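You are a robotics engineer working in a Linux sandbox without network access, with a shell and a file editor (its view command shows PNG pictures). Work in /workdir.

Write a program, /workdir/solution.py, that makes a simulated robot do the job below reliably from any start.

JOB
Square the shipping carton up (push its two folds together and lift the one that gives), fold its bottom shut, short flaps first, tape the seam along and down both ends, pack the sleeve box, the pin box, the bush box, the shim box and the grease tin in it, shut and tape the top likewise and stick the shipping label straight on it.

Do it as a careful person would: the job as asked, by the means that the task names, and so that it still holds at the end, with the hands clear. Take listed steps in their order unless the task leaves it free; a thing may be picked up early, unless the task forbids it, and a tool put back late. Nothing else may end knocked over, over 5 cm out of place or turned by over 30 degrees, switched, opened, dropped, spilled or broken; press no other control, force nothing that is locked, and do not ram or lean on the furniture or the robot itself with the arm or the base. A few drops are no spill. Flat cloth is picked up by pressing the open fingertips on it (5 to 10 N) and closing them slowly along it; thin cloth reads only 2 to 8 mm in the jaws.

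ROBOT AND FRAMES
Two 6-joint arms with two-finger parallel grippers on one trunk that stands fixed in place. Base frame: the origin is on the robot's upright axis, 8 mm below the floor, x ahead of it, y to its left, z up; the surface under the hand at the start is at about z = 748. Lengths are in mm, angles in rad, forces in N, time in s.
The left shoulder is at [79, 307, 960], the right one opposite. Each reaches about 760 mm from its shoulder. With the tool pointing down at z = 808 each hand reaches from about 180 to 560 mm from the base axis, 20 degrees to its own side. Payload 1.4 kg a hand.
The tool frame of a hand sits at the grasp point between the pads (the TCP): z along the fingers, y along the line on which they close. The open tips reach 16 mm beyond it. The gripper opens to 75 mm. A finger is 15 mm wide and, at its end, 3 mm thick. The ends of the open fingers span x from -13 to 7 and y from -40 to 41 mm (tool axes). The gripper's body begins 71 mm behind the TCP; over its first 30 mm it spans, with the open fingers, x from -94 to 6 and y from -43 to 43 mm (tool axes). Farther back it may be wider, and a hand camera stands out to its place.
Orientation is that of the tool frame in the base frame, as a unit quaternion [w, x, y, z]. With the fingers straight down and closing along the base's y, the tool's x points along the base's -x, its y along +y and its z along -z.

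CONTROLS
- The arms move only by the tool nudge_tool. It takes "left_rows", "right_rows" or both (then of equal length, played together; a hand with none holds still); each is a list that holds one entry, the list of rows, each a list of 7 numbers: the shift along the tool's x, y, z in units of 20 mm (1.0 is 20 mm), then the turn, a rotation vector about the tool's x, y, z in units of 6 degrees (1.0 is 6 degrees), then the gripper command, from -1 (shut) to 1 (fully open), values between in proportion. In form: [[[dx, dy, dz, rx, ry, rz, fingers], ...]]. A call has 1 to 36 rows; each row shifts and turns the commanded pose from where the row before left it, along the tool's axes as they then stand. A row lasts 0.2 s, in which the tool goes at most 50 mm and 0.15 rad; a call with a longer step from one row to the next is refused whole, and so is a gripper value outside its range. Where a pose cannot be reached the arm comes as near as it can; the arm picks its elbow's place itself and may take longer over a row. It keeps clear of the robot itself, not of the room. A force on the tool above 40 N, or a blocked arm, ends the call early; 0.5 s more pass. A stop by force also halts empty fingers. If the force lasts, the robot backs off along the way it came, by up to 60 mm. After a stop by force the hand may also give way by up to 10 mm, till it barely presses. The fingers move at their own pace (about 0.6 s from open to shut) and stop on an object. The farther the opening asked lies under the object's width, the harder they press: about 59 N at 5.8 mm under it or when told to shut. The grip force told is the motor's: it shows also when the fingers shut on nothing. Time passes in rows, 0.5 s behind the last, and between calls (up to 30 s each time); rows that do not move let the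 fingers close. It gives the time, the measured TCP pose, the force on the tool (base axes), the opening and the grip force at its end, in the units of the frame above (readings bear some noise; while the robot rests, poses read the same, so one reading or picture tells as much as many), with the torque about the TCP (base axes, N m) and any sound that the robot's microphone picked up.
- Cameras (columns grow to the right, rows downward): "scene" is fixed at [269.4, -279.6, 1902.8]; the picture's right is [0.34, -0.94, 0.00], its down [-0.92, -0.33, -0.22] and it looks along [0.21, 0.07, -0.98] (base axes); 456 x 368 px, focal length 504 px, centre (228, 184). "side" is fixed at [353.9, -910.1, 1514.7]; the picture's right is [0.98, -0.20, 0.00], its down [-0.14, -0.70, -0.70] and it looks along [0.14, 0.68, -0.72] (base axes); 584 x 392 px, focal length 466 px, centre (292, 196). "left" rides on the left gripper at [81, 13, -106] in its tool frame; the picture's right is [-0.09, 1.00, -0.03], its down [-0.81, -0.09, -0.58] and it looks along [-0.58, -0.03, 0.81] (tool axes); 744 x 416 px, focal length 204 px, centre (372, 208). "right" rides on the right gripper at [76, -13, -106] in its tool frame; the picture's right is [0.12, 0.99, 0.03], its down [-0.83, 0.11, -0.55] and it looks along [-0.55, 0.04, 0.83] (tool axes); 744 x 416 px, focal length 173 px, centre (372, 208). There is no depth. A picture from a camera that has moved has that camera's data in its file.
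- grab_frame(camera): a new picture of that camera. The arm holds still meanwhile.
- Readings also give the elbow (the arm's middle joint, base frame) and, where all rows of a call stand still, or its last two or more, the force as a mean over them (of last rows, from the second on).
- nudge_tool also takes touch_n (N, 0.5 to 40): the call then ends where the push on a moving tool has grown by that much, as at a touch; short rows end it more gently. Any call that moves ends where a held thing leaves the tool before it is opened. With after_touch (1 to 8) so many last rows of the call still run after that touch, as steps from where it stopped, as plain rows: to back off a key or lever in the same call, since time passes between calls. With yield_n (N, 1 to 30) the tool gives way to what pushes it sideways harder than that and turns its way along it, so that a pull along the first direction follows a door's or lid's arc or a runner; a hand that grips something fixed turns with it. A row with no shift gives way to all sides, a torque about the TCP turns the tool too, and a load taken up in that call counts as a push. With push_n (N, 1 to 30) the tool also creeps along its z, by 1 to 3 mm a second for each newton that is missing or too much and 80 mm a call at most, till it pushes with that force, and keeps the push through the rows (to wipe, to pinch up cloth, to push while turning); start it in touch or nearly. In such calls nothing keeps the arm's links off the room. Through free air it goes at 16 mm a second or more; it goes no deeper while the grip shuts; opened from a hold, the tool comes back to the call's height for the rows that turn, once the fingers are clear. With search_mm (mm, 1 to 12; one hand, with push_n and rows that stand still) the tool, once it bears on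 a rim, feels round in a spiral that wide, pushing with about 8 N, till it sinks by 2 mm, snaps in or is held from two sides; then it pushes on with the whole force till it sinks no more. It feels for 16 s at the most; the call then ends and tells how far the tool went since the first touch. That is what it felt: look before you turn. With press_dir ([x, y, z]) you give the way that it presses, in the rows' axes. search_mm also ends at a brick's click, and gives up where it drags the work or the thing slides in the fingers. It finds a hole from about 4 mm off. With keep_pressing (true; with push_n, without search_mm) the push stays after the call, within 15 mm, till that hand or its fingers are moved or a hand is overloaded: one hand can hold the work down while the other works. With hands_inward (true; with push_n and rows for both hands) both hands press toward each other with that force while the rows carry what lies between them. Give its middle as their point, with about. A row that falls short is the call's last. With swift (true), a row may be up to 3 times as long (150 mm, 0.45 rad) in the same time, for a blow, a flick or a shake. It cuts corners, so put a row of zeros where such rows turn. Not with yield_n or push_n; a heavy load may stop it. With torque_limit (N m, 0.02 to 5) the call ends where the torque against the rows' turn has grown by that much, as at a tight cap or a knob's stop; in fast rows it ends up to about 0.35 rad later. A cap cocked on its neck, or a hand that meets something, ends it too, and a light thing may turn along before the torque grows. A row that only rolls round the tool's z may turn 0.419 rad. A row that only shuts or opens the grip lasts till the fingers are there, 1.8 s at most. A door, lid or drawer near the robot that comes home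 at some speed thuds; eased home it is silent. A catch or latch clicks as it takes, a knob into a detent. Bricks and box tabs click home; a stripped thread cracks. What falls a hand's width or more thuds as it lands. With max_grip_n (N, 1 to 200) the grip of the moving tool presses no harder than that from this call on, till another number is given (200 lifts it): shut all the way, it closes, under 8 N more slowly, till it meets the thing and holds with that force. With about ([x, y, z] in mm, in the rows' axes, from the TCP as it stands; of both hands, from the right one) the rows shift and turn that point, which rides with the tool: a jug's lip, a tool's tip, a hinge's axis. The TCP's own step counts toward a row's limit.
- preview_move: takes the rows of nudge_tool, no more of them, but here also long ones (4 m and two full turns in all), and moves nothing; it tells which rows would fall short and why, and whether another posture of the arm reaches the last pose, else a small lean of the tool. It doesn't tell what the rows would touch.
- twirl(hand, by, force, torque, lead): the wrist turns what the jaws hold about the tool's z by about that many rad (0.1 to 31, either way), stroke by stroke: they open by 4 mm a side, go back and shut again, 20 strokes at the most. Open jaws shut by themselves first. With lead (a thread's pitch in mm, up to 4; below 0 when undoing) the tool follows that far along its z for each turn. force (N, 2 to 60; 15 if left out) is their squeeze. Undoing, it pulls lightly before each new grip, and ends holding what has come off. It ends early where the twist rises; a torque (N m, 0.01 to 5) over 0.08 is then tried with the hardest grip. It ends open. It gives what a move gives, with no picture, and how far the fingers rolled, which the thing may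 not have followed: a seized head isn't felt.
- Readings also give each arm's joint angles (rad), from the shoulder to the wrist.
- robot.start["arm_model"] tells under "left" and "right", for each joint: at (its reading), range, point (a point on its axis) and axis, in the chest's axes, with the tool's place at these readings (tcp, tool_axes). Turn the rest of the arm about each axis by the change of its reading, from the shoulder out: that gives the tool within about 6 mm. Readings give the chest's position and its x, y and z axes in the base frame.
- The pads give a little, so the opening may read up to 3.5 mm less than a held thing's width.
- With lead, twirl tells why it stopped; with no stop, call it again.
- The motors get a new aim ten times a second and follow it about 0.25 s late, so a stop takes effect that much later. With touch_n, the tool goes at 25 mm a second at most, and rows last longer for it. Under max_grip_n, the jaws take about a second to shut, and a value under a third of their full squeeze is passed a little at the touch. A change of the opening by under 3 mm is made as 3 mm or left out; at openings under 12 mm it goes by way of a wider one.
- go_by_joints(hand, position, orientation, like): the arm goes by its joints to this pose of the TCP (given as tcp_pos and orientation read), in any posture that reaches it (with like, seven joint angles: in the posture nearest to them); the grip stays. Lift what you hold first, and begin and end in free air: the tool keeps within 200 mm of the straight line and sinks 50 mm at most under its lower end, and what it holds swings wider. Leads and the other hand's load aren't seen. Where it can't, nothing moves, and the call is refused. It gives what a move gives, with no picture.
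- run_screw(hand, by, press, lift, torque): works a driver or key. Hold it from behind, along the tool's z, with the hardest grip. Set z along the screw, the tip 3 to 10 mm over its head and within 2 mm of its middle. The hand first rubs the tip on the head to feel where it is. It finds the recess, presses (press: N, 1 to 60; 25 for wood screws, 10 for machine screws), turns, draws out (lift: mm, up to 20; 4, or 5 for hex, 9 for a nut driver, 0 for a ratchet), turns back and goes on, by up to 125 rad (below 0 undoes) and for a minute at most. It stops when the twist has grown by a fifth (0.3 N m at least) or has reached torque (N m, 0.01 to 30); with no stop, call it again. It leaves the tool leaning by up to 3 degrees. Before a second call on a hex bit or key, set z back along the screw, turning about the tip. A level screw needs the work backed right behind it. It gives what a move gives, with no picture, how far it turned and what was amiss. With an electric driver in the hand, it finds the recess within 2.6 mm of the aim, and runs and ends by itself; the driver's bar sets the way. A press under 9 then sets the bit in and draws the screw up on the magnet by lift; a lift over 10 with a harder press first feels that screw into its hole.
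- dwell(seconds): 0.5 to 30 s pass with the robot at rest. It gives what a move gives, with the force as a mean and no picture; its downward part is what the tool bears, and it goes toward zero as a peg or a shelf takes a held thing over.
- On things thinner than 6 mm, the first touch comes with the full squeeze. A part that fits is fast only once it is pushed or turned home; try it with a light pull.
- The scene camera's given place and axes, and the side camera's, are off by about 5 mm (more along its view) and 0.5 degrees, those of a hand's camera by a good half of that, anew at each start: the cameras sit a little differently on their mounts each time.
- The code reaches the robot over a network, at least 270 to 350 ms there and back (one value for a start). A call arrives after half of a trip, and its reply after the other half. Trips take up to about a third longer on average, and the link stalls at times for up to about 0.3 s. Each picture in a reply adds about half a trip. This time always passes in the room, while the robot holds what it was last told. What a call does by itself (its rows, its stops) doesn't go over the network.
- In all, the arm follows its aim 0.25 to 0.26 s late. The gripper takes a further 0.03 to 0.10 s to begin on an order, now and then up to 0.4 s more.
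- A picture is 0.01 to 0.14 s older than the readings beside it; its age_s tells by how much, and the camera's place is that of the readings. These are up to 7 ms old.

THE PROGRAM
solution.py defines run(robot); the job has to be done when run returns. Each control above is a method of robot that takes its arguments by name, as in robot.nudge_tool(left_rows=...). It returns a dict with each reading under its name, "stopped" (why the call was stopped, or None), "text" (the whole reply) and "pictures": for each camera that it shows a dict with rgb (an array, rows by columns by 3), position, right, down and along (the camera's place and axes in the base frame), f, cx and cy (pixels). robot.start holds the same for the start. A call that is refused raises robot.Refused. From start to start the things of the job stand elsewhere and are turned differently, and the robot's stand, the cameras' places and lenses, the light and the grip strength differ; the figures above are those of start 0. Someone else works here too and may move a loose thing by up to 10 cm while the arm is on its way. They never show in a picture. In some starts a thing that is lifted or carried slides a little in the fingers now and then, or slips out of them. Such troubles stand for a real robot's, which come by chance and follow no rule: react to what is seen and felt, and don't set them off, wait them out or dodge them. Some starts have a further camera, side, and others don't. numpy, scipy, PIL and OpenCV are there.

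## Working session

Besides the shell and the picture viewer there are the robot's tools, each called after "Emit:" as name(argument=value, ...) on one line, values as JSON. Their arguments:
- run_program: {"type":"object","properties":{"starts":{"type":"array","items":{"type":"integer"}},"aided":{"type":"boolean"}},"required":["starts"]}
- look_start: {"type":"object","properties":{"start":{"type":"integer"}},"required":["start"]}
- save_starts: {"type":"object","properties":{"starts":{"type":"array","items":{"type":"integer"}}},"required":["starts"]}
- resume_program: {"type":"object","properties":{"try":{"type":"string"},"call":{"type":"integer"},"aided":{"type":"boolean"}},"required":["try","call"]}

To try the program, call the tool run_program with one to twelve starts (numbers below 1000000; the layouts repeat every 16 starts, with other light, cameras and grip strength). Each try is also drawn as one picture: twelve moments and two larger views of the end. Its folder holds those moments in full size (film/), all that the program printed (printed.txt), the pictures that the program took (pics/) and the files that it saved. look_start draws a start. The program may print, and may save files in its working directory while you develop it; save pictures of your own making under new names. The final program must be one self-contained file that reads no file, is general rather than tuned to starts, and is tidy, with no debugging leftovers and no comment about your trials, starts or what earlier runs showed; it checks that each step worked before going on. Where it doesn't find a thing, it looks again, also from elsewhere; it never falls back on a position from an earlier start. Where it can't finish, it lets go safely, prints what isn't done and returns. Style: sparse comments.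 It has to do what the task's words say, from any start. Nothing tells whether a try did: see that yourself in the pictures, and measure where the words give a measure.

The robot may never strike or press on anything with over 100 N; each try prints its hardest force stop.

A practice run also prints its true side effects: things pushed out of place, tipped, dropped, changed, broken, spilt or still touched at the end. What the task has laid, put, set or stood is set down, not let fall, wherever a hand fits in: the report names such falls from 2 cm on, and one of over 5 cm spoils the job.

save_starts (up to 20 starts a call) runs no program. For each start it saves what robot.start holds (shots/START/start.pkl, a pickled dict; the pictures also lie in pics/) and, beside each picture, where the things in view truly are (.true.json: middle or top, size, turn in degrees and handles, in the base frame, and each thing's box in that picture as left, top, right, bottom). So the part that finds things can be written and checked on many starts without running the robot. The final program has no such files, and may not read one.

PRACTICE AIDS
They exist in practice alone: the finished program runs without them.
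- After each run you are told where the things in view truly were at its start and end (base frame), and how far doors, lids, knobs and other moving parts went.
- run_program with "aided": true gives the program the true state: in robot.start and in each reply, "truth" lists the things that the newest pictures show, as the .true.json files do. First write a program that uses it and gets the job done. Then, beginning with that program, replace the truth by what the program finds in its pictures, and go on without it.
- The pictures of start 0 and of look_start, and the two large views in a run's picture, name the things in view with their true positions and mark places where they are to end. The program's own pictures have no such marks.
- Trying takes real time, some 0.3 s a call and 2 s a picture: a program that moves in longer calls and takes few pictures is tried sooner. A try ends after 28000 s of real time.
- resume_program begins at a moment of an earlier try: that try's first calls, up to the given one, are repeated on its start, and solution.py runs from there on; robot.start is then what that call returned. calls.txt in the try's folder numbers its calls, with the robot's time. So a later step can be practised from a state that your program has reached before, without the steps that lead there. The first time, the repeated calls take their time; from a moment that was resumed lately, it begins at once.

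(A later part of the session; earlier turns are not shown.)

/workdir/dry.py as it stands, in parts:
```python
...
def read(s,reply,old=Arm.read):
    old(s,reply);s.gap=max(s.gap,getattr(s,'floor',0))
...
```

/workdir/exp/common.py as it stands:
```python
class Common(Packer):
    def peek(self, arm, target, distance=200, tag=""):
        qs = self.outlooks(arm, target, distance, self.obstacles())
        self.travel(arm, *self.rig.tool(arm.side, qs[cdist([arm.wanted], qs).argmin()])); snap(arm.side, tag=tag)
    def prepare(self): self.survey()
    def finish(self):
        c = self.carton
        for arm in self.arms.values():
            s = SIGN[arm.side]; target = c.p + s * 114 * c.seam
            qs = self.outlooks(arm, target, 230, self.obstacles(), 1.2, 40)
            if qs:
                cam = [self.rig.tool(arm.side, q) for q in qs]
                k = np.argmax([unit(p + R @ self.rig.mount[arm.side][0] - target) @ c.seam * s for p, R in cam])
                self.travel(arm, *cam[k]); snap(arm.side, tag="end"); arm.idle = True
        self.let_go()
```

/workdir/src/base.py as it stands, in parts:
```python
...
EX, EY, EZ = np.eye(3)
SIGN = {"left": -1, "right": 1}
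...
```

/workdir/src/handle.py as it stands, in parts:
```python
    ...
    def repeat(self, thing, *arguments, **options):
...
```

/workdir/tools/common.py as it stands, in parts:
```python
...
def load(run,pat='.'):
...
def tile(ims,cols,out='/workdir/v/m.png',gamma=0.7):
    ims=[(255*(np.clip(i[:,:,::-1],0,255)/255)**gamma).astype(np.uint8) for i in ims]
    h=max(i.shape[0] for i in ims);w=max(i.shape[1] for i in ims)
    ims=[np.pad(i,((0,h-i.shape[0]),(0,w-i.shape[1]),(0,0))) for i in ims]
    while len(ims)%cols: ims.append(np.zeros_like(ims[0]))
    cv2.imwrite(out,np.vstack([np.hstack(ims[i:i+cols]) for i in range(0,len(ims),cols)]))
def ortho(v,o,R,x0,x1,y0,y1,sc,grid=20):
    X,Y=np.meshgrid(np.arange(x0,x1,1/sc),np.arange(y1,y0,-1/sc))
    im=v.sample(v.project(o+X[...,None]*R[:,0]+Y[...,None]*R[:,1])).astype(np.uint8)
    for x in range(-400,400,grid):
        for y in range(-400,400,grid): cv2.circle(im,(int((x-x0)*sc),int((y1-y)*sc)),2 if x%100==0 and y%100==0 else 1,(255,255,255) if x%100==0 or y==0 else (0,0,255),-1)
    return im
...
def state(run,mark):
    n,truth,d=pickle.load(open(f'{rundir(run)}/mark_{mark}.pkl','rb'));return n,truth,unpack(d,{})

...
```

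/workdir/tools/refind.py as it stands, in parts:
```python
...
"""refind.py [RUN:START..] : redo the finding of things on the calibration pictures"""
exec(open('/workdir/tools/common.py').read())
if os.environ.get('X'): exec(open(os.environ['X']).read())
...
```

Emit:
run_program(starts=[78,65,69,73,75], aided=true)

```text
start 78: the program ran to its end; ended at 1774 s after 793 calls; force stops 0; side effects: none; picture: runs/099_start78/film.png
truly, at the start (base frame, mm): sleeve box middle [386.0, 37.0, 746.0], turned 12.0 degrees; shipping carton inside top [521.0, -104.0, 809.0], turned -139.0 degrees; pin box middle [517.0, 218.0, 746.0], turned 42.0 degrees; bush box middle [377.0, -60.0, 748.0], turned -61.0 degrees; shim box middle [374.0, 175.0, 745.0], turned 177.0 degrees; grease tin middle [551.0, 60.0, 745.0], turned -4.0 degrees; shipping label middle [691.0, 65.0, 806.0], turned -81.0 degrees; shipping carton back bottom flap middle [379.0, -169.0, 742.0], turned to 0.0 degrees (shut 90.0, open 0.0); shipping carton right bottom flap middle [355.0, -195.0, 735.0], turned to -0.0 degrees (shut 90.0, open 0.0); shipping carton back wall middle [436.0, -234.0, 742.0], turned to 178.0 degrees (shut 90.0, open 0.0); shipping carton front bottom flap middle [492.0, -70.0, 733.0], turned to 0.0 degrees (shut 90.0, open 0.0); shipping carton back top flap middle [492.0, -299.0, 742.0], turned to 0.0 degrees (shut 90.0, open 0.0); shipping carton left bottom flap middle [521.0, -50.0, 739.0], turned to 0.0 degrees (shut 90.0, open 0.0); shipping carton left wall middle [575.0, -113.0, 739.0], turned to 2.0 degrees (shut 90.0, open 0.0); shipping carton front top flap middle [606.0, -201.0, 733.0], turned to 0.0 degrees (shut 90.0, open 0.0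); shipping carton left top flap middle [629.0, -175.0, 739.0], turned to 0.0 degrees (shut 90.0, open 0.0)
truly, at the end (base frame, mm): shipping carton middle [502.0, -166.0, 781.0], turned -51.0 degrees; sleeve box middle [408.0, -176.0, 753.0], turned 129.0 degrees; shipping carton inside top [442.0, -215.0, 739.0], turned -51.0 degrees; bush box middle [407.0, -170.0, 785.0], turned 130.0 degrees; shim box middle [483.0, -262.0, 782.0], turned -48.0 degrees; grease tin middle [443.0, -220.0, 782.0], turned 88.0 degrees; shipping label middle [474.0, -188.0, 831.0], turned -141.0 degrees; shipping carton back top flap middle [411.0, -238.0, 829.0], turned to 90.1 degrees (shut 90.0, open 0.0); shipping carton back wall middle [382.0, -262.0, 781.0], turned to 89.5 degrees (shut 90.0, open 0.0); shipping carton right top flap middle [488.0, -271.0, 825.0], turned to 90.0 degrees (shut 90.0, open 0.0); shipping carton left top flap middle [395.0, -157.0, 825.0], turned to 90.0 degrees (shut 90.0, open 0.0); shipping carton back bottom flap middle [411.0, -238.0, 733.0], turned to 90.0 degrees (shut 90.0, open 0.0); shipping carton front top flap middle [472.0, -190.0, 829.0], turned to 90.3 degrees (shut 90.0, open 0.0); red tape gun middle [507.0, -566.0, 760.0], turned 43.0 degrees; shipping carton left wall middle [371.0, -127.0, 781.0], turned to 90.5 degrees (shut 90.0, open 0.0); shipping carton left bottom flap middle [395.0, -157.0, 736.0], turned to 89.7 degrees (shut 90.0, open 0.0)
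truly, parts that move: shipping carton back bottom flap turns from 90 (shut) to 0 (open) degrees: 0 at the start, -1 to 90.4 on the way, 90 at the end; shipping carton right bottom flap turns from 90 (shut) to 0 (open) degrees: -0 at the start, -0 to 152.8 on the way, 89.7 at the end; shipping carton back wall turns from 90 (shut) to 0 (open) degrees: 178 at the start, 45 to 178 on the way, 89.5 at the end; shipping carton front bottom flap turns from 90 (shut) to 0 (open) degrees: 0 at the start, 0 to 90.4 on the way, 90 at the end; shipping carton back top flap turns from 90 (shut) to 0 (open) degrees: 0 at the start, -0.2 to 90.3 on the way, 90.1 at the end; shipping carton left bottom flap turns from 90 (shut) to 0 (open) degrees: 0 at the start, 0 to 153.5 on the way, 89.7 at the end; shipping carton left wall turns from 90 (shut) to 0 (open) degrees: 2 at the start, 2 to 135 on the way, 90.5 at the end; shipping carton front top flap turns from 90 (shut) to 0 (open) degrees: 0 at the start, -0.4 to 90.3 on the way, 90.3 at the end

start 65: the program ran to its end; ended at 1660 s after 737 calls; force stops 0; side effects: none; picture: runs/099_start65/film.png
truly, at the start (base frame, mm): shipping carton middle [389.0, -196.0, 737.0], turned -102.0 degrees; sleeve box middle [451.0, 171.0, 749.0], turned -138.0 degrees; shipping carton inside top [347.0, -187.0, 814.0], turned -102.0 degrees; pin box middle [298.0, 66.0, 749.0], turned 98.0 degrees; bush box middle [386.0, -1.0, 751.0], turned -170.0 degrees; shim box middle [313.0, 209.0, 748.0], turned -15.0 degrees; grease tin middle [382.0, 96.0, 751.0], turned -1.0 degrees; shipping label middle [517.0, 45.0, 810.0], turned -87.0 degrees; shipping carton left wall middle [396.0, -161.0, 744.0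], turned to 2.0 degrees (shut 90.0, open 0.0); shipping carton left bottom flap middle [315.0, -145.0, 744.0], turned to 0.0 degrees (shut 90.0, open 0.0); shipping carton front bottom flap middle [304.0, -178.0, 737.0], turned to 0.0 degrees (shut 90.0, open 0.0); shipping carton left top flap middle [477.0, -178.0, 744.0], turned to 0.0 degrees (shut 90.0, open 0.0); shipping carton front top flap middle [473.0, -213.0, 737.0], turned to 0.0 degrees (shut 90.0, open 0.0); shipping carton back wall middle [358.0, -342.0, 746.0], turned to 178.0 degrees (shut 90.0, open 0.0); shipping carton back bottom flap middle [274.0, -325.0, 746.0], turned to 0.0 degrees (shut 90.0, open 0.0); shipping carton right wall middle [351.0, -377.0, 740.0], turned to 2.0 degrees (shut 90.0, open 0.0)
truly, at the end (base frame, mm): shipping carton middle [520.0, -155.0, 785.0], turned -50.0 degrees; shipping carton inside top [461.0, -204.0, 743.0], turned -50.0 degrees; pin box middle [492.0, -242.0, 757.0], turned -52.0 degrees; bush box middle [425.0, -163.0, 787.0], turned 128.0 degrees; shim box middle [500.0, -255.0, 784.0], turned 127.0 degrees; grease tin middle [463.0, -208.0, 786.0], turned -24.0 degrees; shipping label middle [487.0, -185.0, 835.0], turned -141.0 degrees; red tape gun middle [393.0, -566.0, 764.0], turned 27.0 degrees; shipping carton back top flap middle [432.0, -230.0, 833.0], turned to 90.1 degrees (shut 90.0, open 0.0); shipping carton back wall middle [403.0, -254.0, 785.0], turned to 90.7 degrees (shut 90.0, open 0.0); shipping carton right top flap middle [508.0, -261.0, 829.0], turned to 90.0 degrees (shut 90.0, open 0.0); shipping carton left top flap middle [414.0, -148.0, 829.0], turned to 90.0 degrees (shut 90.0, open 0.0); shipping carton right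 wall middle [533.0, -291.0, 785.0], turned to 89.3 degrees (shut 90.0, open 0.0); shipping carton back bottom flap middle [432.0, -230.0, 737.0], turned to 90.0 degrees (shut 90.0, open 0.0); shipping carton front top flap middle [490.0, -179.0, 833.0], turned to 90.3 degrees (shut 90.0, open 0.0); shipping carton right bottom flap middle [508.0, -261.0, 741.0], turned to 89.7 degrees (shut 90.0, open 0.0)
truly, parts that move: shipping carton left wall turns from 90 (shut) to 0 (open) degrees: 2 at the start, 2 to 92.6 on the way, 89.3 at the end; shipping carton left bottom flap turns from 90 (shut) to 0 (open) degrees: 0 at the start, 0 to 152 on the way, 89.7 at the end; shipping carton front bottom flap turns from 90 (shut) to 0 (open) degrees: 0 at the start, -0.1 to 90.3 on the way, 90 at the end; shipping carton left top flap turns from 90 (shut) to 0 (open) degrees: 0 at the start, -0.4 to 109.1 on the way, 90 at the end; shipping carton front top flap turns from 90 (shut) to 0 (open) degrees: 0 at the start, -0.2 to 90.3 on the way, 90.3 at the end; shipping carton back wall turns from 90 (shut) to 0 (open) degrees: 178 at the start, 45 to 178 on the way, 90.7 at the end; shipping carton back bottom flap turns from 90 (shut) to 0 (open) degrees: 0 at the start, -1 to 90.4 on the way, 90 at the end; shipping carton right wall turns from 90 (shut) to 0 (open) degrees: 2 at the start, 2 to 135 on the way, 89.3 at the end

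start 69: the program ran to its end; ended at 423 s after 160 calls; force stops 0; side effects: none; picture: runs/099_start69/film.png
truly, at the start (base frame, mm): shipping carton middle [347.0, -76.0, 751.0], turned -85.0 degrees; sleeve box middle [289.0, 115.0, 764.0], turned -4.0 degrees; shipping carton inside top [305.0, -80.0, 828.0], turned -85.0 degrees; pin box middle [309.0, 198.0, 764.0], turned 24.0 degrees; bush box middle [371.0, 390.0, 766.0], turned 45.0 degrees; shim box middle [406.0, 299.0, 762.0], turned -170.0 degrees; grease tin middle [262.0, 263.0, 764.0], turned -141.0 degrees; shipping label middle [432.0, 133.0, 824.0], turned -79.0 degrees; shipping carton left bottom flap middle [262.0, -48.0, 757.0], turned to 0.0 degrees (shut 90.0, open 0.0); shipping carton front bottom flap middle [261.0, -84.0, 751.0], turned to 0.0 degrees (shut 90.0, open 0.0); shipping carton left wall middle [344.0, -41.0, 757.0], turned to 2.0 degrees (shut 90.0, open 0.0); shipping carton left top flap middle [426.0, -34.0, 757.0], turned to 0.0 degrees (shut 90.0, open 0.0); shipping carton front top flap middle [433.0, -69.0, 751.0], turned to 0.0 degrees (shut 90.0, open 0.0); shipping carton back bottom flap middle [274.0, -233.0, 760.0], turned to 0.0 degrees (shut 90.0, open 0.0); label feeder middle [457.0, 138.0, 787.0], turned -79.0 degrees; shipping carton back wall middle [360.0, -226.0, 760.0], turned to 178.0 degrees (shut 90.0, open 0.0)
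truly, at the end (base frame, mm): shipping carton middle [322.0, -241.0, 873.0], turned -81.0 degrees; sleeve box middle [289.0, 115.0, 764.0], turned -4.0 degrees; shipping carton inside top [398.0, -229.0, 915.0], turned -81.0 degrees; pin box middle [309.0, 198.0, 764.0], turned 24.0 degrees; bush box middle [371.0, 390.0, 766.0], turned 45.0 degrees; shim box middle [406.0, 299.0, 762.0], turned -170.0 degrees; grease tin middle [262.0, 263.0, 764.0], turned -141.0 degrees; shipping label middle [431.0, 139.0, 824.0], turned -81.0 degrees; shipping carton front bottom flap middle [322.0, -241.0, 959.0], turned to -0.0 degrees (shut 90.0, open 0.0); shipping carton right bottom flap middle [415.0, -341.0, 956.0], turned to -0.0 degrees (shut 90.0, open 0.0); shipping carton back bottom flap middle [474.0, -219.0, 959.0], turned to 0.8 degrees (shut 90.0, open 0.0); shipping carton left bottom flap middle [382.0, -119.0, 956.0], turned to 0.0 degrees (shut 90.0, open 0.0); shipping carton right wall middle [415.0, -340.0, 873.0], turned to 89.4 degrees (shut 90.0, open 0.0); shipping carton back wall middle [474.0, -219.0, 873.0], turned to 90.6 degrees (shut 90.0, open 0.0); shipping carton left wall middle [382.0, -119.0, 873.0], turned to 89.4 degrees (shut 90.0, open 0.0); shipping carton right top flap middle [415.0, -341.0, 791.0], turned to -0.0 degrees (shut 90.0, open 0.0)
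truly, parts that move: shipping carton left bottom flap turns from 90 (shut) to 0 (open) degrees: 0 at the start, 0 to 0 on the way, 0 at the end; shipping carton front bottom flap turns from 90 (shut) to 0 (open) degrees: 0 at the start, -0.1 to 2.3 on the way, -0 at the end; shipping carton left wall turns from 90 (shut) to 0 (open) degrees: 2 at the start, 2 to 92.4 on the way, 89.4 at the end; shipping carton left top flap turns from 90 (shut) to 0 (open) degrees: 0 at the start, 0 to 0 on the way, 0 at the end; shipping carton front top flap turns from 90 (shut) to 0 (open) degrees: 0 at the start, 0 to 0 on the way, 0 at the end; shipping carton back bottom flap turns from 90 (shut) to 0 (open) degrees: 0 at the start, -1.1 to 7.6 on the way, 0.8 at the end; shipping carton back wall turns from 90 (shut) to 0 (open) degrees: 178 at the start, 45 to 178 on the way, 90.6 at the end; shipping carton right bottom flap turns from 90 (shut) to 0 (open) degrees: -0 at the start, -0 to -0 on the way, -0 at the end

start 73: the program ran to its end; ended at 1950 s after 846 calls; force stops 0; side effects: none; picture: runs/099_start73/film.png
truly, at the start (base frame, mm): shipping carton middle [510.0, -198.0, 742.0], turned -76.0 degrees; sleeve box middle [391.0, 7.0, 754.0], turned 149.0 degrees; shipping carton inside top [470.0, -209.0, 819.0], turned -76.0 degrees; pin box middle [339.0, 101.0, 754.0], turned -10.0 degrees; bush box middle [364.0, 198.0, 756.0], turned 12.0 degrees; shim box middle [470.0, 105.0, 753.0], turned -93.0 degrees; grease tin middle [489.0, -14.0, 756.0], turned -78.0 degrees; shipping label middle [579.0, 40.0, 816.0], turned -74.0 degrees; shipping carton front bottom flap middle [427.0, -219.0, 742.0], turned to 0.0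 degrees (shut 90.0, open 0.0); shipping carton left bottom flap middle [422.0, -184.0, 749.0], turned to 0.0 degrees (shut 90.0, open 0.0); shipping carton back bottom flap middle [463.0, -365.0, 751.0], turned to 0.0 degrees (shut 90.0, open 0.0); shipping carton left wall middle [502.0, -164.0, 749.0], turned to 2.0 degrees (shut 90.0, open 0.0); shipping carton back wall middle [547.0, -344.0, 751.0], turned to 178.0 degrees (shut 90.0, open 0.0); shipping carton left top flap middle [582.0, -144.0, 749.0], turned to 0.0 degrees (shut 90.0, open 0.0); shipping carton front top flap middle [594.0, -177.0, 742.0], turned to 0.0 degrees (shut 90.0, open 0.0); shipping carton back top flap middle [631.0, -323.0, 751.0], turned to 0.0 degrees (shut 90.0, open 0.0)
truly, at the end (base frame, mm): shipping carton middle [519.0, -156.0, 790.0], turned -50.0 degrees; sleeve box middle [432.0, -178.0, 761.0], turned 129.0 degrees; shipping carton inside top [460.0, -205.0, 748.0], turned -50.0 degrees; pin box middle [493.0, -241.0, 761.0], turned -51.0 degrees; bush box middle [425.0, -161.0, 791.0], turned -51.0 degrees; shim box middle [498.0, -250.0, 788.0], turned 131.0 degrees; grease tin middle [460.0, -205.0, 790.0], turned -8.0 degrees; shipping label middle [490.0, -187.0, 840.0], turned -141.0 degrees; shipping carton back top flap middle [432.0, -231.0, 838.0], turned to 90.1 degrees (shut 90.0, open 0.0); shipping carton back wall middle [402.0, -255.0, 790.0], turned to 90.6 degrees (shut 90.0, open 0.0); shipping carton right top flap middle [508.0, -262.0, 835.0], turned to 90.0 degrees (shut 90.0, open 0.0); shipping carton left top flap middle [414.0, -148.0, 835.0], turned to 90.0 degrees (shut 90.0, open 0.0); shipping carton back bottom flap middle [432.0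, -231.0, 742.0], turned to 90.0 degrees (shut 90.0, open 0.0); shipping carton front top flap middle [490.0, -180.0, 838.0], turned to 90.3 degrees (shut 90.0, open 0.0); red tape gun middle [559.0, -532.0, 769.0], turned 42.0 degrees; shipping carton left wall middle [389.0, -119.0, 790.0], turned to 89.4 degrees (shut 90.0, open 0.0)
truly, parts that move: shipping carton front bottom flap turns from 90 (shut) to 0 (open) degrees: 0 at the start, -1.8 to 90.4 on the way, 90 at the end; shipping carton left bottom flap turns from 90 (shut) to 0 (open) degrees: 0 at the start, -0.1 to 151.2 on the way, 89.7 at the end; shipping carton back bottom flap turns from 90 (shut) to 0 (open) degrees: 0 at the start, -2 to 90.4 on the way, 90 at the end; shipping carton left wall turns from 90 (shut) to 0 (open) degrees: 2 at the start, 2 to 135 on the way, 89.4 at the end; shipping carton back wall turns from 90 (shut) to 0 (open) degrees: 178 at the start, 45 to 178 on the way, 90.6 at the end; shipping carton left top flap turns from 90 (shut) to 0 (open) degrees: 0 at the start, 0 to 105 on the way, 90 at the end; shipping carton front top flap turns from 90 (shut) to 0 (open) degrees: 0 at the start, -0.2 to 90.3 on the way, 90.3 at the end; shipping carton back top flap turns from 90 (shut) to 0 (open) degrees: 0 at the start, -9.8 to 90.3 on the way, 90.1 at the end

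start 75: the program ran to its end; ended at 1815 s after 809 calls; force stops 0; side effects: none; picture: runs/099_start75/film.png
truly, at the start (base frame, mm): shipping carton middle [452.0, -324.0, 736.0], turned -99.0 degrees; sleeve box middle [344.0, -115.0, 748.0], turned -22.0 degrees; shipping carton inside top [411.0, -317.0, 813.0], turned -99.0 degrees; pin box middle [356.0, -5.0, 748.0], turned -13.0 degrees; bush box middle [387.0, 83.0, 750.0], turned 176.0 degrees; shim box middle [513.0, 121.0, 747.0], turned 78.0 degrees; grease tin middle [465.0, -124.0, 750.0], turned -170.0 degrees; shipping label middle [613.0, -49.0, 809.0], turned -95.0 degrees; shipping carton left bottom flap middle [377.0, -276.0, 743.0], turned to 0.0 degrees (shut 90.0, open 0.0); shipping carton front bottom flap middle [367.0, -310.0, 736.0], turned to 0.0 degrees (shut 90.0, open 0.0); shipping carton left wall middle [458.0, -289.0, 743.0], turned to 2.0 degrees (shut 90.0, open 0.0); shipping carton back bottom flap middle [343.0, -457.0, 745.0], turned to 0.0 degrees (shut 90.0, open 0.0); shipping carton left top flap middle [539.0, -303.0, 743.0], turned to 0.0 degrees (shut 90.0, open 0.0); shipping carton right bottom flap middle [341.0, -493.0, 739.0], turned to -0.0 degrees (shut 90.0, open 0.0); shipping carton back wall middle [428.0, -472.0, 745.0], turned to 178.0 degrees (shut 90.0, open 0.0); shipping carton front top flap middle [538.0, -338.0, 736.0], turned to 0.0 degrees (shut 90.0, open 0.0)
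truly, at the end (base frame, mm): shipping carton middle [531.0, -206.0, 784.0], turned -51.0 degrees; sleeve box middle [444.0, -231.0, 755.0], turned -50.0 degrees; shipping carton inside top [471.0, -255.0, 742.0], turned -51.0 degrees; pin box middle [503.0, -295.0, 755.0], turned 130.0 degrees; bush box middle [430.0, -212.0, 785.0], turned 129.0 degrees; shim box middle [506.0, -305.0, 782.0], turned -50.0 degrees; grease tin middle [468.0, -260.0, 784.0], turned 180.0 degrees; shipping label middle [502.0, -234.0, 834.0], turned -141.0 degrees; shipping carton back top flap middle [443.0, -281.0, 832.0], turned to 90.1 degrees (shut 90.0, open 0.0); shipping carton back wall middle [414.0, -306.0, 784.0], turned to 91.2 degrees (shut 90.0, open 0.0); shipping carton right top flap middle [518.0, -313.0, 828.0], turned to 90.0 degrees (shut 90.0, open 0.0); shipping carton left top flap middle [426.0, -198.0, 828.0], turned to 90.0 degrees (shut 90.0, open 0.0); shipping carton front top flap middle [501.0, -230.0, 832.0], turned to 90.3 degrees (shut 90.0, open 0.0); shipping carton back bottom flap middle [443.0, -281.0, 736.0], turned to 90.0 degrees (shut 90.0, open 0.0); shipping carton right wall middle [543.0, -342.0, 784.0], turned to 88.8 degrees (shut 90.0, open 0.0); shipping carton left wall middle [401.0, -169.0, 784.0], turned to 88.8 degrees (shut 90.0, open 0.0)
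truly, parts that move: shipping carton left bottom flap turns from 90 (shut) to 0 (open) degrees: 0 at the start, 0 to 152.5 on the way, 89.7 at the end; shipping carton front bottom flap turns from 90 (shut) to 0 (open) degrees: 0 at the start, -0.3 to 90.4 on the way, 90 at the end; shipping carton left wall turns from 90 (shut) to 0 (open) degrees: 2 at the start, 2 to 91.7 on the way, 88.8 at the end; shipping carton back bottom flap turns from 90 (shut) to 0 (open) degrees: 0 at the start, -6.5 to 90.3 on the way, 90 at the end; shipping carton left top flap turns from 90 (shut) to 0 (open) degrees: 0 at the start, 0 to 109.6 on the way, 90 at the end; shipping carton right bottom flap turns from 90 (shut) to 0 (open) degrees: -0 at the start, -6.2 to 149 on the way, 89.7 at the end; shipping carton back wall turns from 90 (shut) to 0 (open) degrees: 178 at the start, 45 to 178 on the way, 91.2 at the end; shipping carton front top flap turns from 90 (shut) to 0 (open) degrees: 0 at the start, -0.5 to 90.3 on the way, 90.3 at the end
```

```bash
cd /workdir; ./ls_ 099 | sed 's/[a-z_2]*@[0-9]*//g; s/stopped in row . (\(left\|right\) hand): the held thing left the tool; the commanded pose is now the measured one//g' | tr -s ' .' | cut -c1-500; ./lg 099 69 | grep -v "^  \|^dragged\|^pin\|^step" | cut -c1-210 | tail -22; ./lg 099 69 | grep "^  \(label\|table\|leaf\)" | tail -3
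```

```text
#### 099_start65 site [67. 2.5 -6.1] 0.66 .(snap) site [ 4.1 -50.6 2. ] 0.7 .(snap).(snap) 
#### 099_start69 site [-17.8 -44.5 1.1] 0.58 site [100.7 4.3 1.6] 0.6 FAIL shut ['shut:1925', 'attempts:1529', 'fold_short_flaps:1915', 'crease:1863', 'arrange:1321', 'adopt:759'] NoRoom('there is no room to fold the flaps') 
#### 099_start73 site [-37.8 50.6 -12.6] 0.64 MISSED the tape gun has moved SHORT 305 row 2 (row 2: the arm would meet the other arm; short by 4.0 mm and 0.0 rad) MISSED the roller has left the carton .(snap).(snap) STOP 553 MISSED the grease tin has slipped out of the fingers .(snap) 
#### 099_start75 site [ -9.5 134.3 -11.4] 0.52 site [ 4.7 26.3 -5.2] 0.71 .(snap) STOP 455 stopped in row 14 (right hand): the held thing left the tool; the commanded pose is now the measured one MISSED the pin box has slipped out of the fingers STOP 474 MISSED the pin box has slipped out of the fingers (thud) cannot tape gunright -2.21 MISSED the tape gun has moved .(snap) 
#### 099_start78 site [ 16. -96.5 21.9] 0.54 site [-30.3 -33.6 10.7] 0.68 SHORT 101 row 6 (row 6: the arm would meet the other arm; short by 9.0 mm and 0.017 rad) site [-47.4 -7.1 11.3] 0.67 .(snap) cannot tape gunright -1.53 .(snap) 
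site [100.7   4.3   1.6] 0.6
slide the carton [15. 10.  0.] 1.0 
watch [ 452.  -151.4  753.4] [-2.8 -0.8] 0.0 2.0 [ 0.  0.  0. -0.] [1.0, 0.97, 0.97] w=2.0 in [400, -78, 828, -84] tilt 0
square the carton [ 12.   30.5  -0.9 -31.5  34.3  -2.   -2.6] 0.84 
scoop1 [ 3.1  2.4 -0.5] w=2.0 in [403, -79, 828, -84] tilt 0
watch [ 455.3 -140.6  785.3] [ 5.5 -8.2] 0.2 27.3 [ 0. -0.  0. -0.] [0.98, 0.95, 0.95, 0.95, 0.95, 0.43] w=27.7 in [404, -77, 828, -83] tilt 0
square the carton [  0.8  38.3  -6.1 -28.   43.   -6.9  -0.3] 0.8 
scoop1 [-8.9 -1.8 -8.2] w=27.4 in [405, -78, 828, -83] tilt 0
watch [453.5 -94.4 825.2] [  6. -22.] -2.2 82.4 [ 0.  0.  0. -0.] [0.82, 0.78, 0.03, 0.03, 0.79, 0.79] w=82.3 in [410, -85, 828, -86] tilt 0
square the carton [ 29.2  39.9  -4.2 -27.3  37.9 -18.6  -7.2] 0.85 
scoop1 [-5.7 -1.1 -6.7] w=82.8 in [414, -87, 828, -85] tilt 0
watch [458.9 -91.5 825.7] [ 6.2 -9. ] 0.3 92.7 [ 0.  0. -0. -0.] [0.72, 0.69, 0.03, 0.09, 0.08, 0.69] w=92.4 in [417, -96, 828, -85] tilt 0
== square call 145 t 373 
stand the carton up [0. 0.] 0.9 
w=90.3 in [465, -90, 888, -86] tilt 24 [-1.3 -2.4 -2.4] 2.6
w=90.3 in [285, -245, 956, -83] tilt 51 [-0.8 -1.2  2.5] 2.6
w=90.8 in [352, -236, 931, -83] tilt 75 [-7.1 -1.3 -2.5] 2.6
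watch [ 399.4 -234.   871.6] [-2.9 -4.4] 1.1 89.5 [-0. -0.  0.  2.] [0.9, 0.86] w=89.4 in [398, -229, 915, -81] tilt 90
== stand_up call 160 t 422 
fold the flaps [ 0.  20.3 27.4 80.5 15.4 18.5 62.8] -0.07 -0.07 1l ball[-4, 12, -44]@[378, -133, 924] | 0.14 3l J3 | 0.28 3l strain
FAIL shut ['shut:1925', 'attempts:1529', 'fold_short_flaps:1915', 'crease:1863', 'arrange:1321', 'adopt:759'] NoRoom('there is no room to fold the flaps')
== fail call 160 t 422 
  table [ 590.5 -117.9    6.8] 0.50 0.73 1.000
  leaflet [688.6 -52.8 -84.8] 0.62 0.94 1.000
  label [430.6 127.8 -79. ] 0.50 0.90 1.000
```

```bash
cd /workdir && cat > tools/ends.py <<'E'
#!/usr/bin/env python3
"""ends.py RUN : rectified end walls"""
exec(open('/workdir/tools/common.py').read())
ims=[]
for d in sorted(glob.glob('/workdir/runs/%03d_*/mark_finish.pkl'%int(sys.argv[1]))):
    r=d.split('/')[3].replace('_start',':');c=state(r,'finish')[2].carton
    for v in load(r,'end'):
        s=SIGN[v.name];im=ortho(v,c.p+s*114*c.seam,np.c_[s*c.ahead,EZ,s*c.seam],-95,95,-65,65,1.8,25).copy()
        cv2.putText(im,r[4:]+v.name,(5,15),0,.5,(255,255,255));ims.append(im)
tile(ims,4)
E
chmod +x tools/ends.py; tools/ends.py 99
```

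```text
(no output)
```

View /workdir/v/m.png

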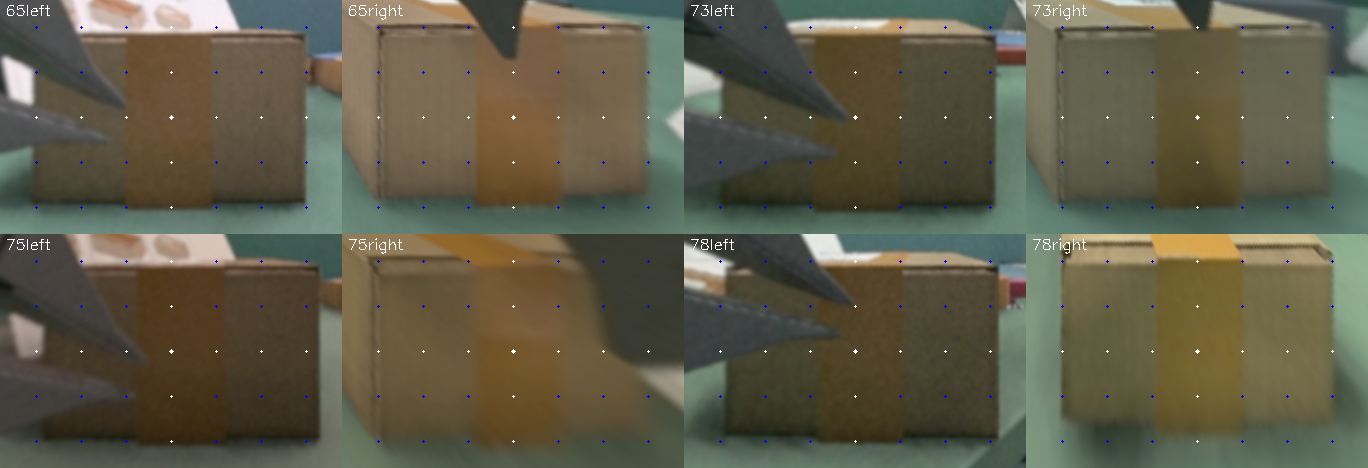

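```bash
cd /workdir && ./lg 099 73 | grep -B16 -A8 "SHORT" | cut -c1-130 | sed 's/in \[.*\] tilt [0-9]*//' | grep -v "hover\|seat\|took\|down"; ./lg 099 73 | grep "^tape the" | cut -c1-170; echo; ./lg 099 78 | grep -B7 -A3 "SHORT" | cut -c1-150; grep -h "^tape the" runs/09[1-9]*/log.txt | cut -c14-150 | sed 's/  */ /g' | head -14
```

```text
tape the seam [ 50.4   2.7  45.3  25.8  38.2 -39.   65.5 -40. ] 0.9 
  on [-120.9  -53.2   -0.3]   []
  (-126, -10) [-120.1   -9.1   -0.7]   ['heard: rip']
  over [-76.5  18.5   1. ]   ['heard: rip']
  top [-76.    8.   -1.8]   ['heard: rip']
  (-80, 12) [-75.6   8.1  -1.5]   []
  (-45, 12) [-51.    7.8  -0.8]   ['heard: rip']
  (0, 12) [-4.   7.8 -1.7]   ['heard: rip']
  (50, 12) [50.6  7.4 -2.1]   ['heard: rip, rip, rip']
  (88, 12) [87.7  8.5 -1.1]   ['heard: rip, rip']
  105 [103.2   9.4  -1.8]   ['heard: rip']
  112 [124.   -8.5   0.3]   []
  119 [130.6 -10.    0.8]   []
SHORT 305  row 2 (row 2: the arm would meet the other arm; short by 4.0 mm and 0.0 rad)
  126 [134.3 -16.3  -1.2]   []
  off [135.6 -12.2   0.4]   []
  (126, -12) [ 96.1   2.7 -18.1]   []
MISSED the roller has left the carton
move the tape gun [31.  0.  0.  0.  0.  0.] 0.92 
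  put [ 2.  -1.2  5.1]
watch [ 465.7 -217.8  868.9] [14.7 -4.6] 7.8 89.2 [49. 87. 52. 88.] [0.59, 0.57] w=89.0 
tape the seam [ 50.4   2.7  45.3  25.8  38.2 -39.   65.5 -40. ] 0.9 
tape the seam [ 44.1   4.6  45.3  23.9  41.  -40.4  68.  -35. ] 0.9 
tape the seam [ 29.8  13.5  49.3  50.   42.8 -37.8  65.  -40. ] 1.0 

slide the carton [15. 10.  0.] 1.0 
dragged [ 4.  -5.  -1.3] w=2.0 in [521, -202, 809, -126]
dragged [ 3.2 -4.5 -0.8] w=2.0 in [521, -202, 809, -126]
dragged [ 3.1 -4.4 -0.1] w=2.0 in [521, -202, 809, -126]
watch [ 519.  -284.1  743. ] [ 3.4 -4.4] -8.3 2.0 [-0.  0.  0. -0.] [0.96, 0.93, 0.93] w=2.0 in [521, -202, 809, -126]
site [-30.3 -33.6  10.7] 0.68
slide the carton [15. 10.  0.] 1.0 
SHORT 101  row 6 (row 6: the arm would meet the other arm; short by 9.0 mm and 0.017 rad)
dragged [4.2 2.3 0.7] w=2.0 in [517, -209, 809, -126]
dragged [-1.   0.1  0.4] w=2.0 in [517, -210, 809, -126]
dragged [-3.8  0.2  0.5] w=2.0 in [517, -210, 809, -126]
 [ 48.9 -6.2 53.4 48.1 45.9 -37.8 68. -40. ] 0.9 
 [ 65. 5. 39.2 50. 46.1 -34.3 61.3 -40. ] 0.93 
 [ 46.9 8.2 52.4 50. 44.2 -48.4 68. -23.7] 0.91 
 [ 44.3 -5.3 43.3 50. 45.1 -39.7 65.2 -40. ] 1.0 
 [ 64.3 0.4 46.3 18.7 45.4 -38.6 65.5 -40. ] 0.92 
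 [ 64.3 0.4 46.3 18.7 45.4 -38.6 65.5 -40. ] 0.92 
 [ 65. 2. 46.7 23. 49.4 -29.8 58.3 -40. ] 0.95 
 [ 29. 16.1 58.9 26.3 36.9 -36.8 62.9 -40. ] 1.0 
 [ 58.3 -2.1 44.4 23.5 44.4 -35.4 61.9 -40. ] 0.95 
 [ 65. 20. 58. 49.7 50. -39.5 64. -40. ] 0.9 
 [ 54.9 11.2 51.4 50. 30. -41.4 59. -30.1] 0.91 
 [ 65. 20. 62. 50. 30.4 -45.1 68. -40. ] 1.0 
 [ 33.5 11.6 53.5 45.3 33.3 -37.3 57.7 -36.2] 0.9 
 [ 51.7 -0.8 45. 28.1 37.5 -37.8 63.4 -40. ] 0.9 
```

```bash
cd /workdir && cat > /tmp/o.py <<'E'
exec(open('/workdir/tools/common.py').read())
ims=[]
for r in ('99:65','99:73','99:78','99:75'):
    c=state(r,'finish')[2].carton
    for v in load(r,'end'):
        s=SIGN[v.name];im=ortho(v,c.p+s*114*c.seam,np.c_[s*c.ahead,EZ,s*c.seam],-30,30,-60,60,3,1000).astype(float)
        t=cv2.GaussianBlur(np.log((im[...,0]+6)/(im[...,2]+6)),(0,0),2);lo,hi=np.percentile(t[40:-50],(2,99))
        im=np.repeat(np.clip((t-lo)/(hi-lo),0,1)[...,None]*255,3,2).astype(np.uint8).copy()
        for z in range(-50,51,10): cv2.line(im,(0,(60-z)*3),(8+8*(z%50==0),(60-z)*3),(255,0,0))
        cv2.putText(im,r[3:]+v.name,(5,15),0,.5,(255,0,0));ims.append(im)
tile(ims,8,gamma=1)
E
python3 /tmp/o.py
```

```text
(no output)
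```

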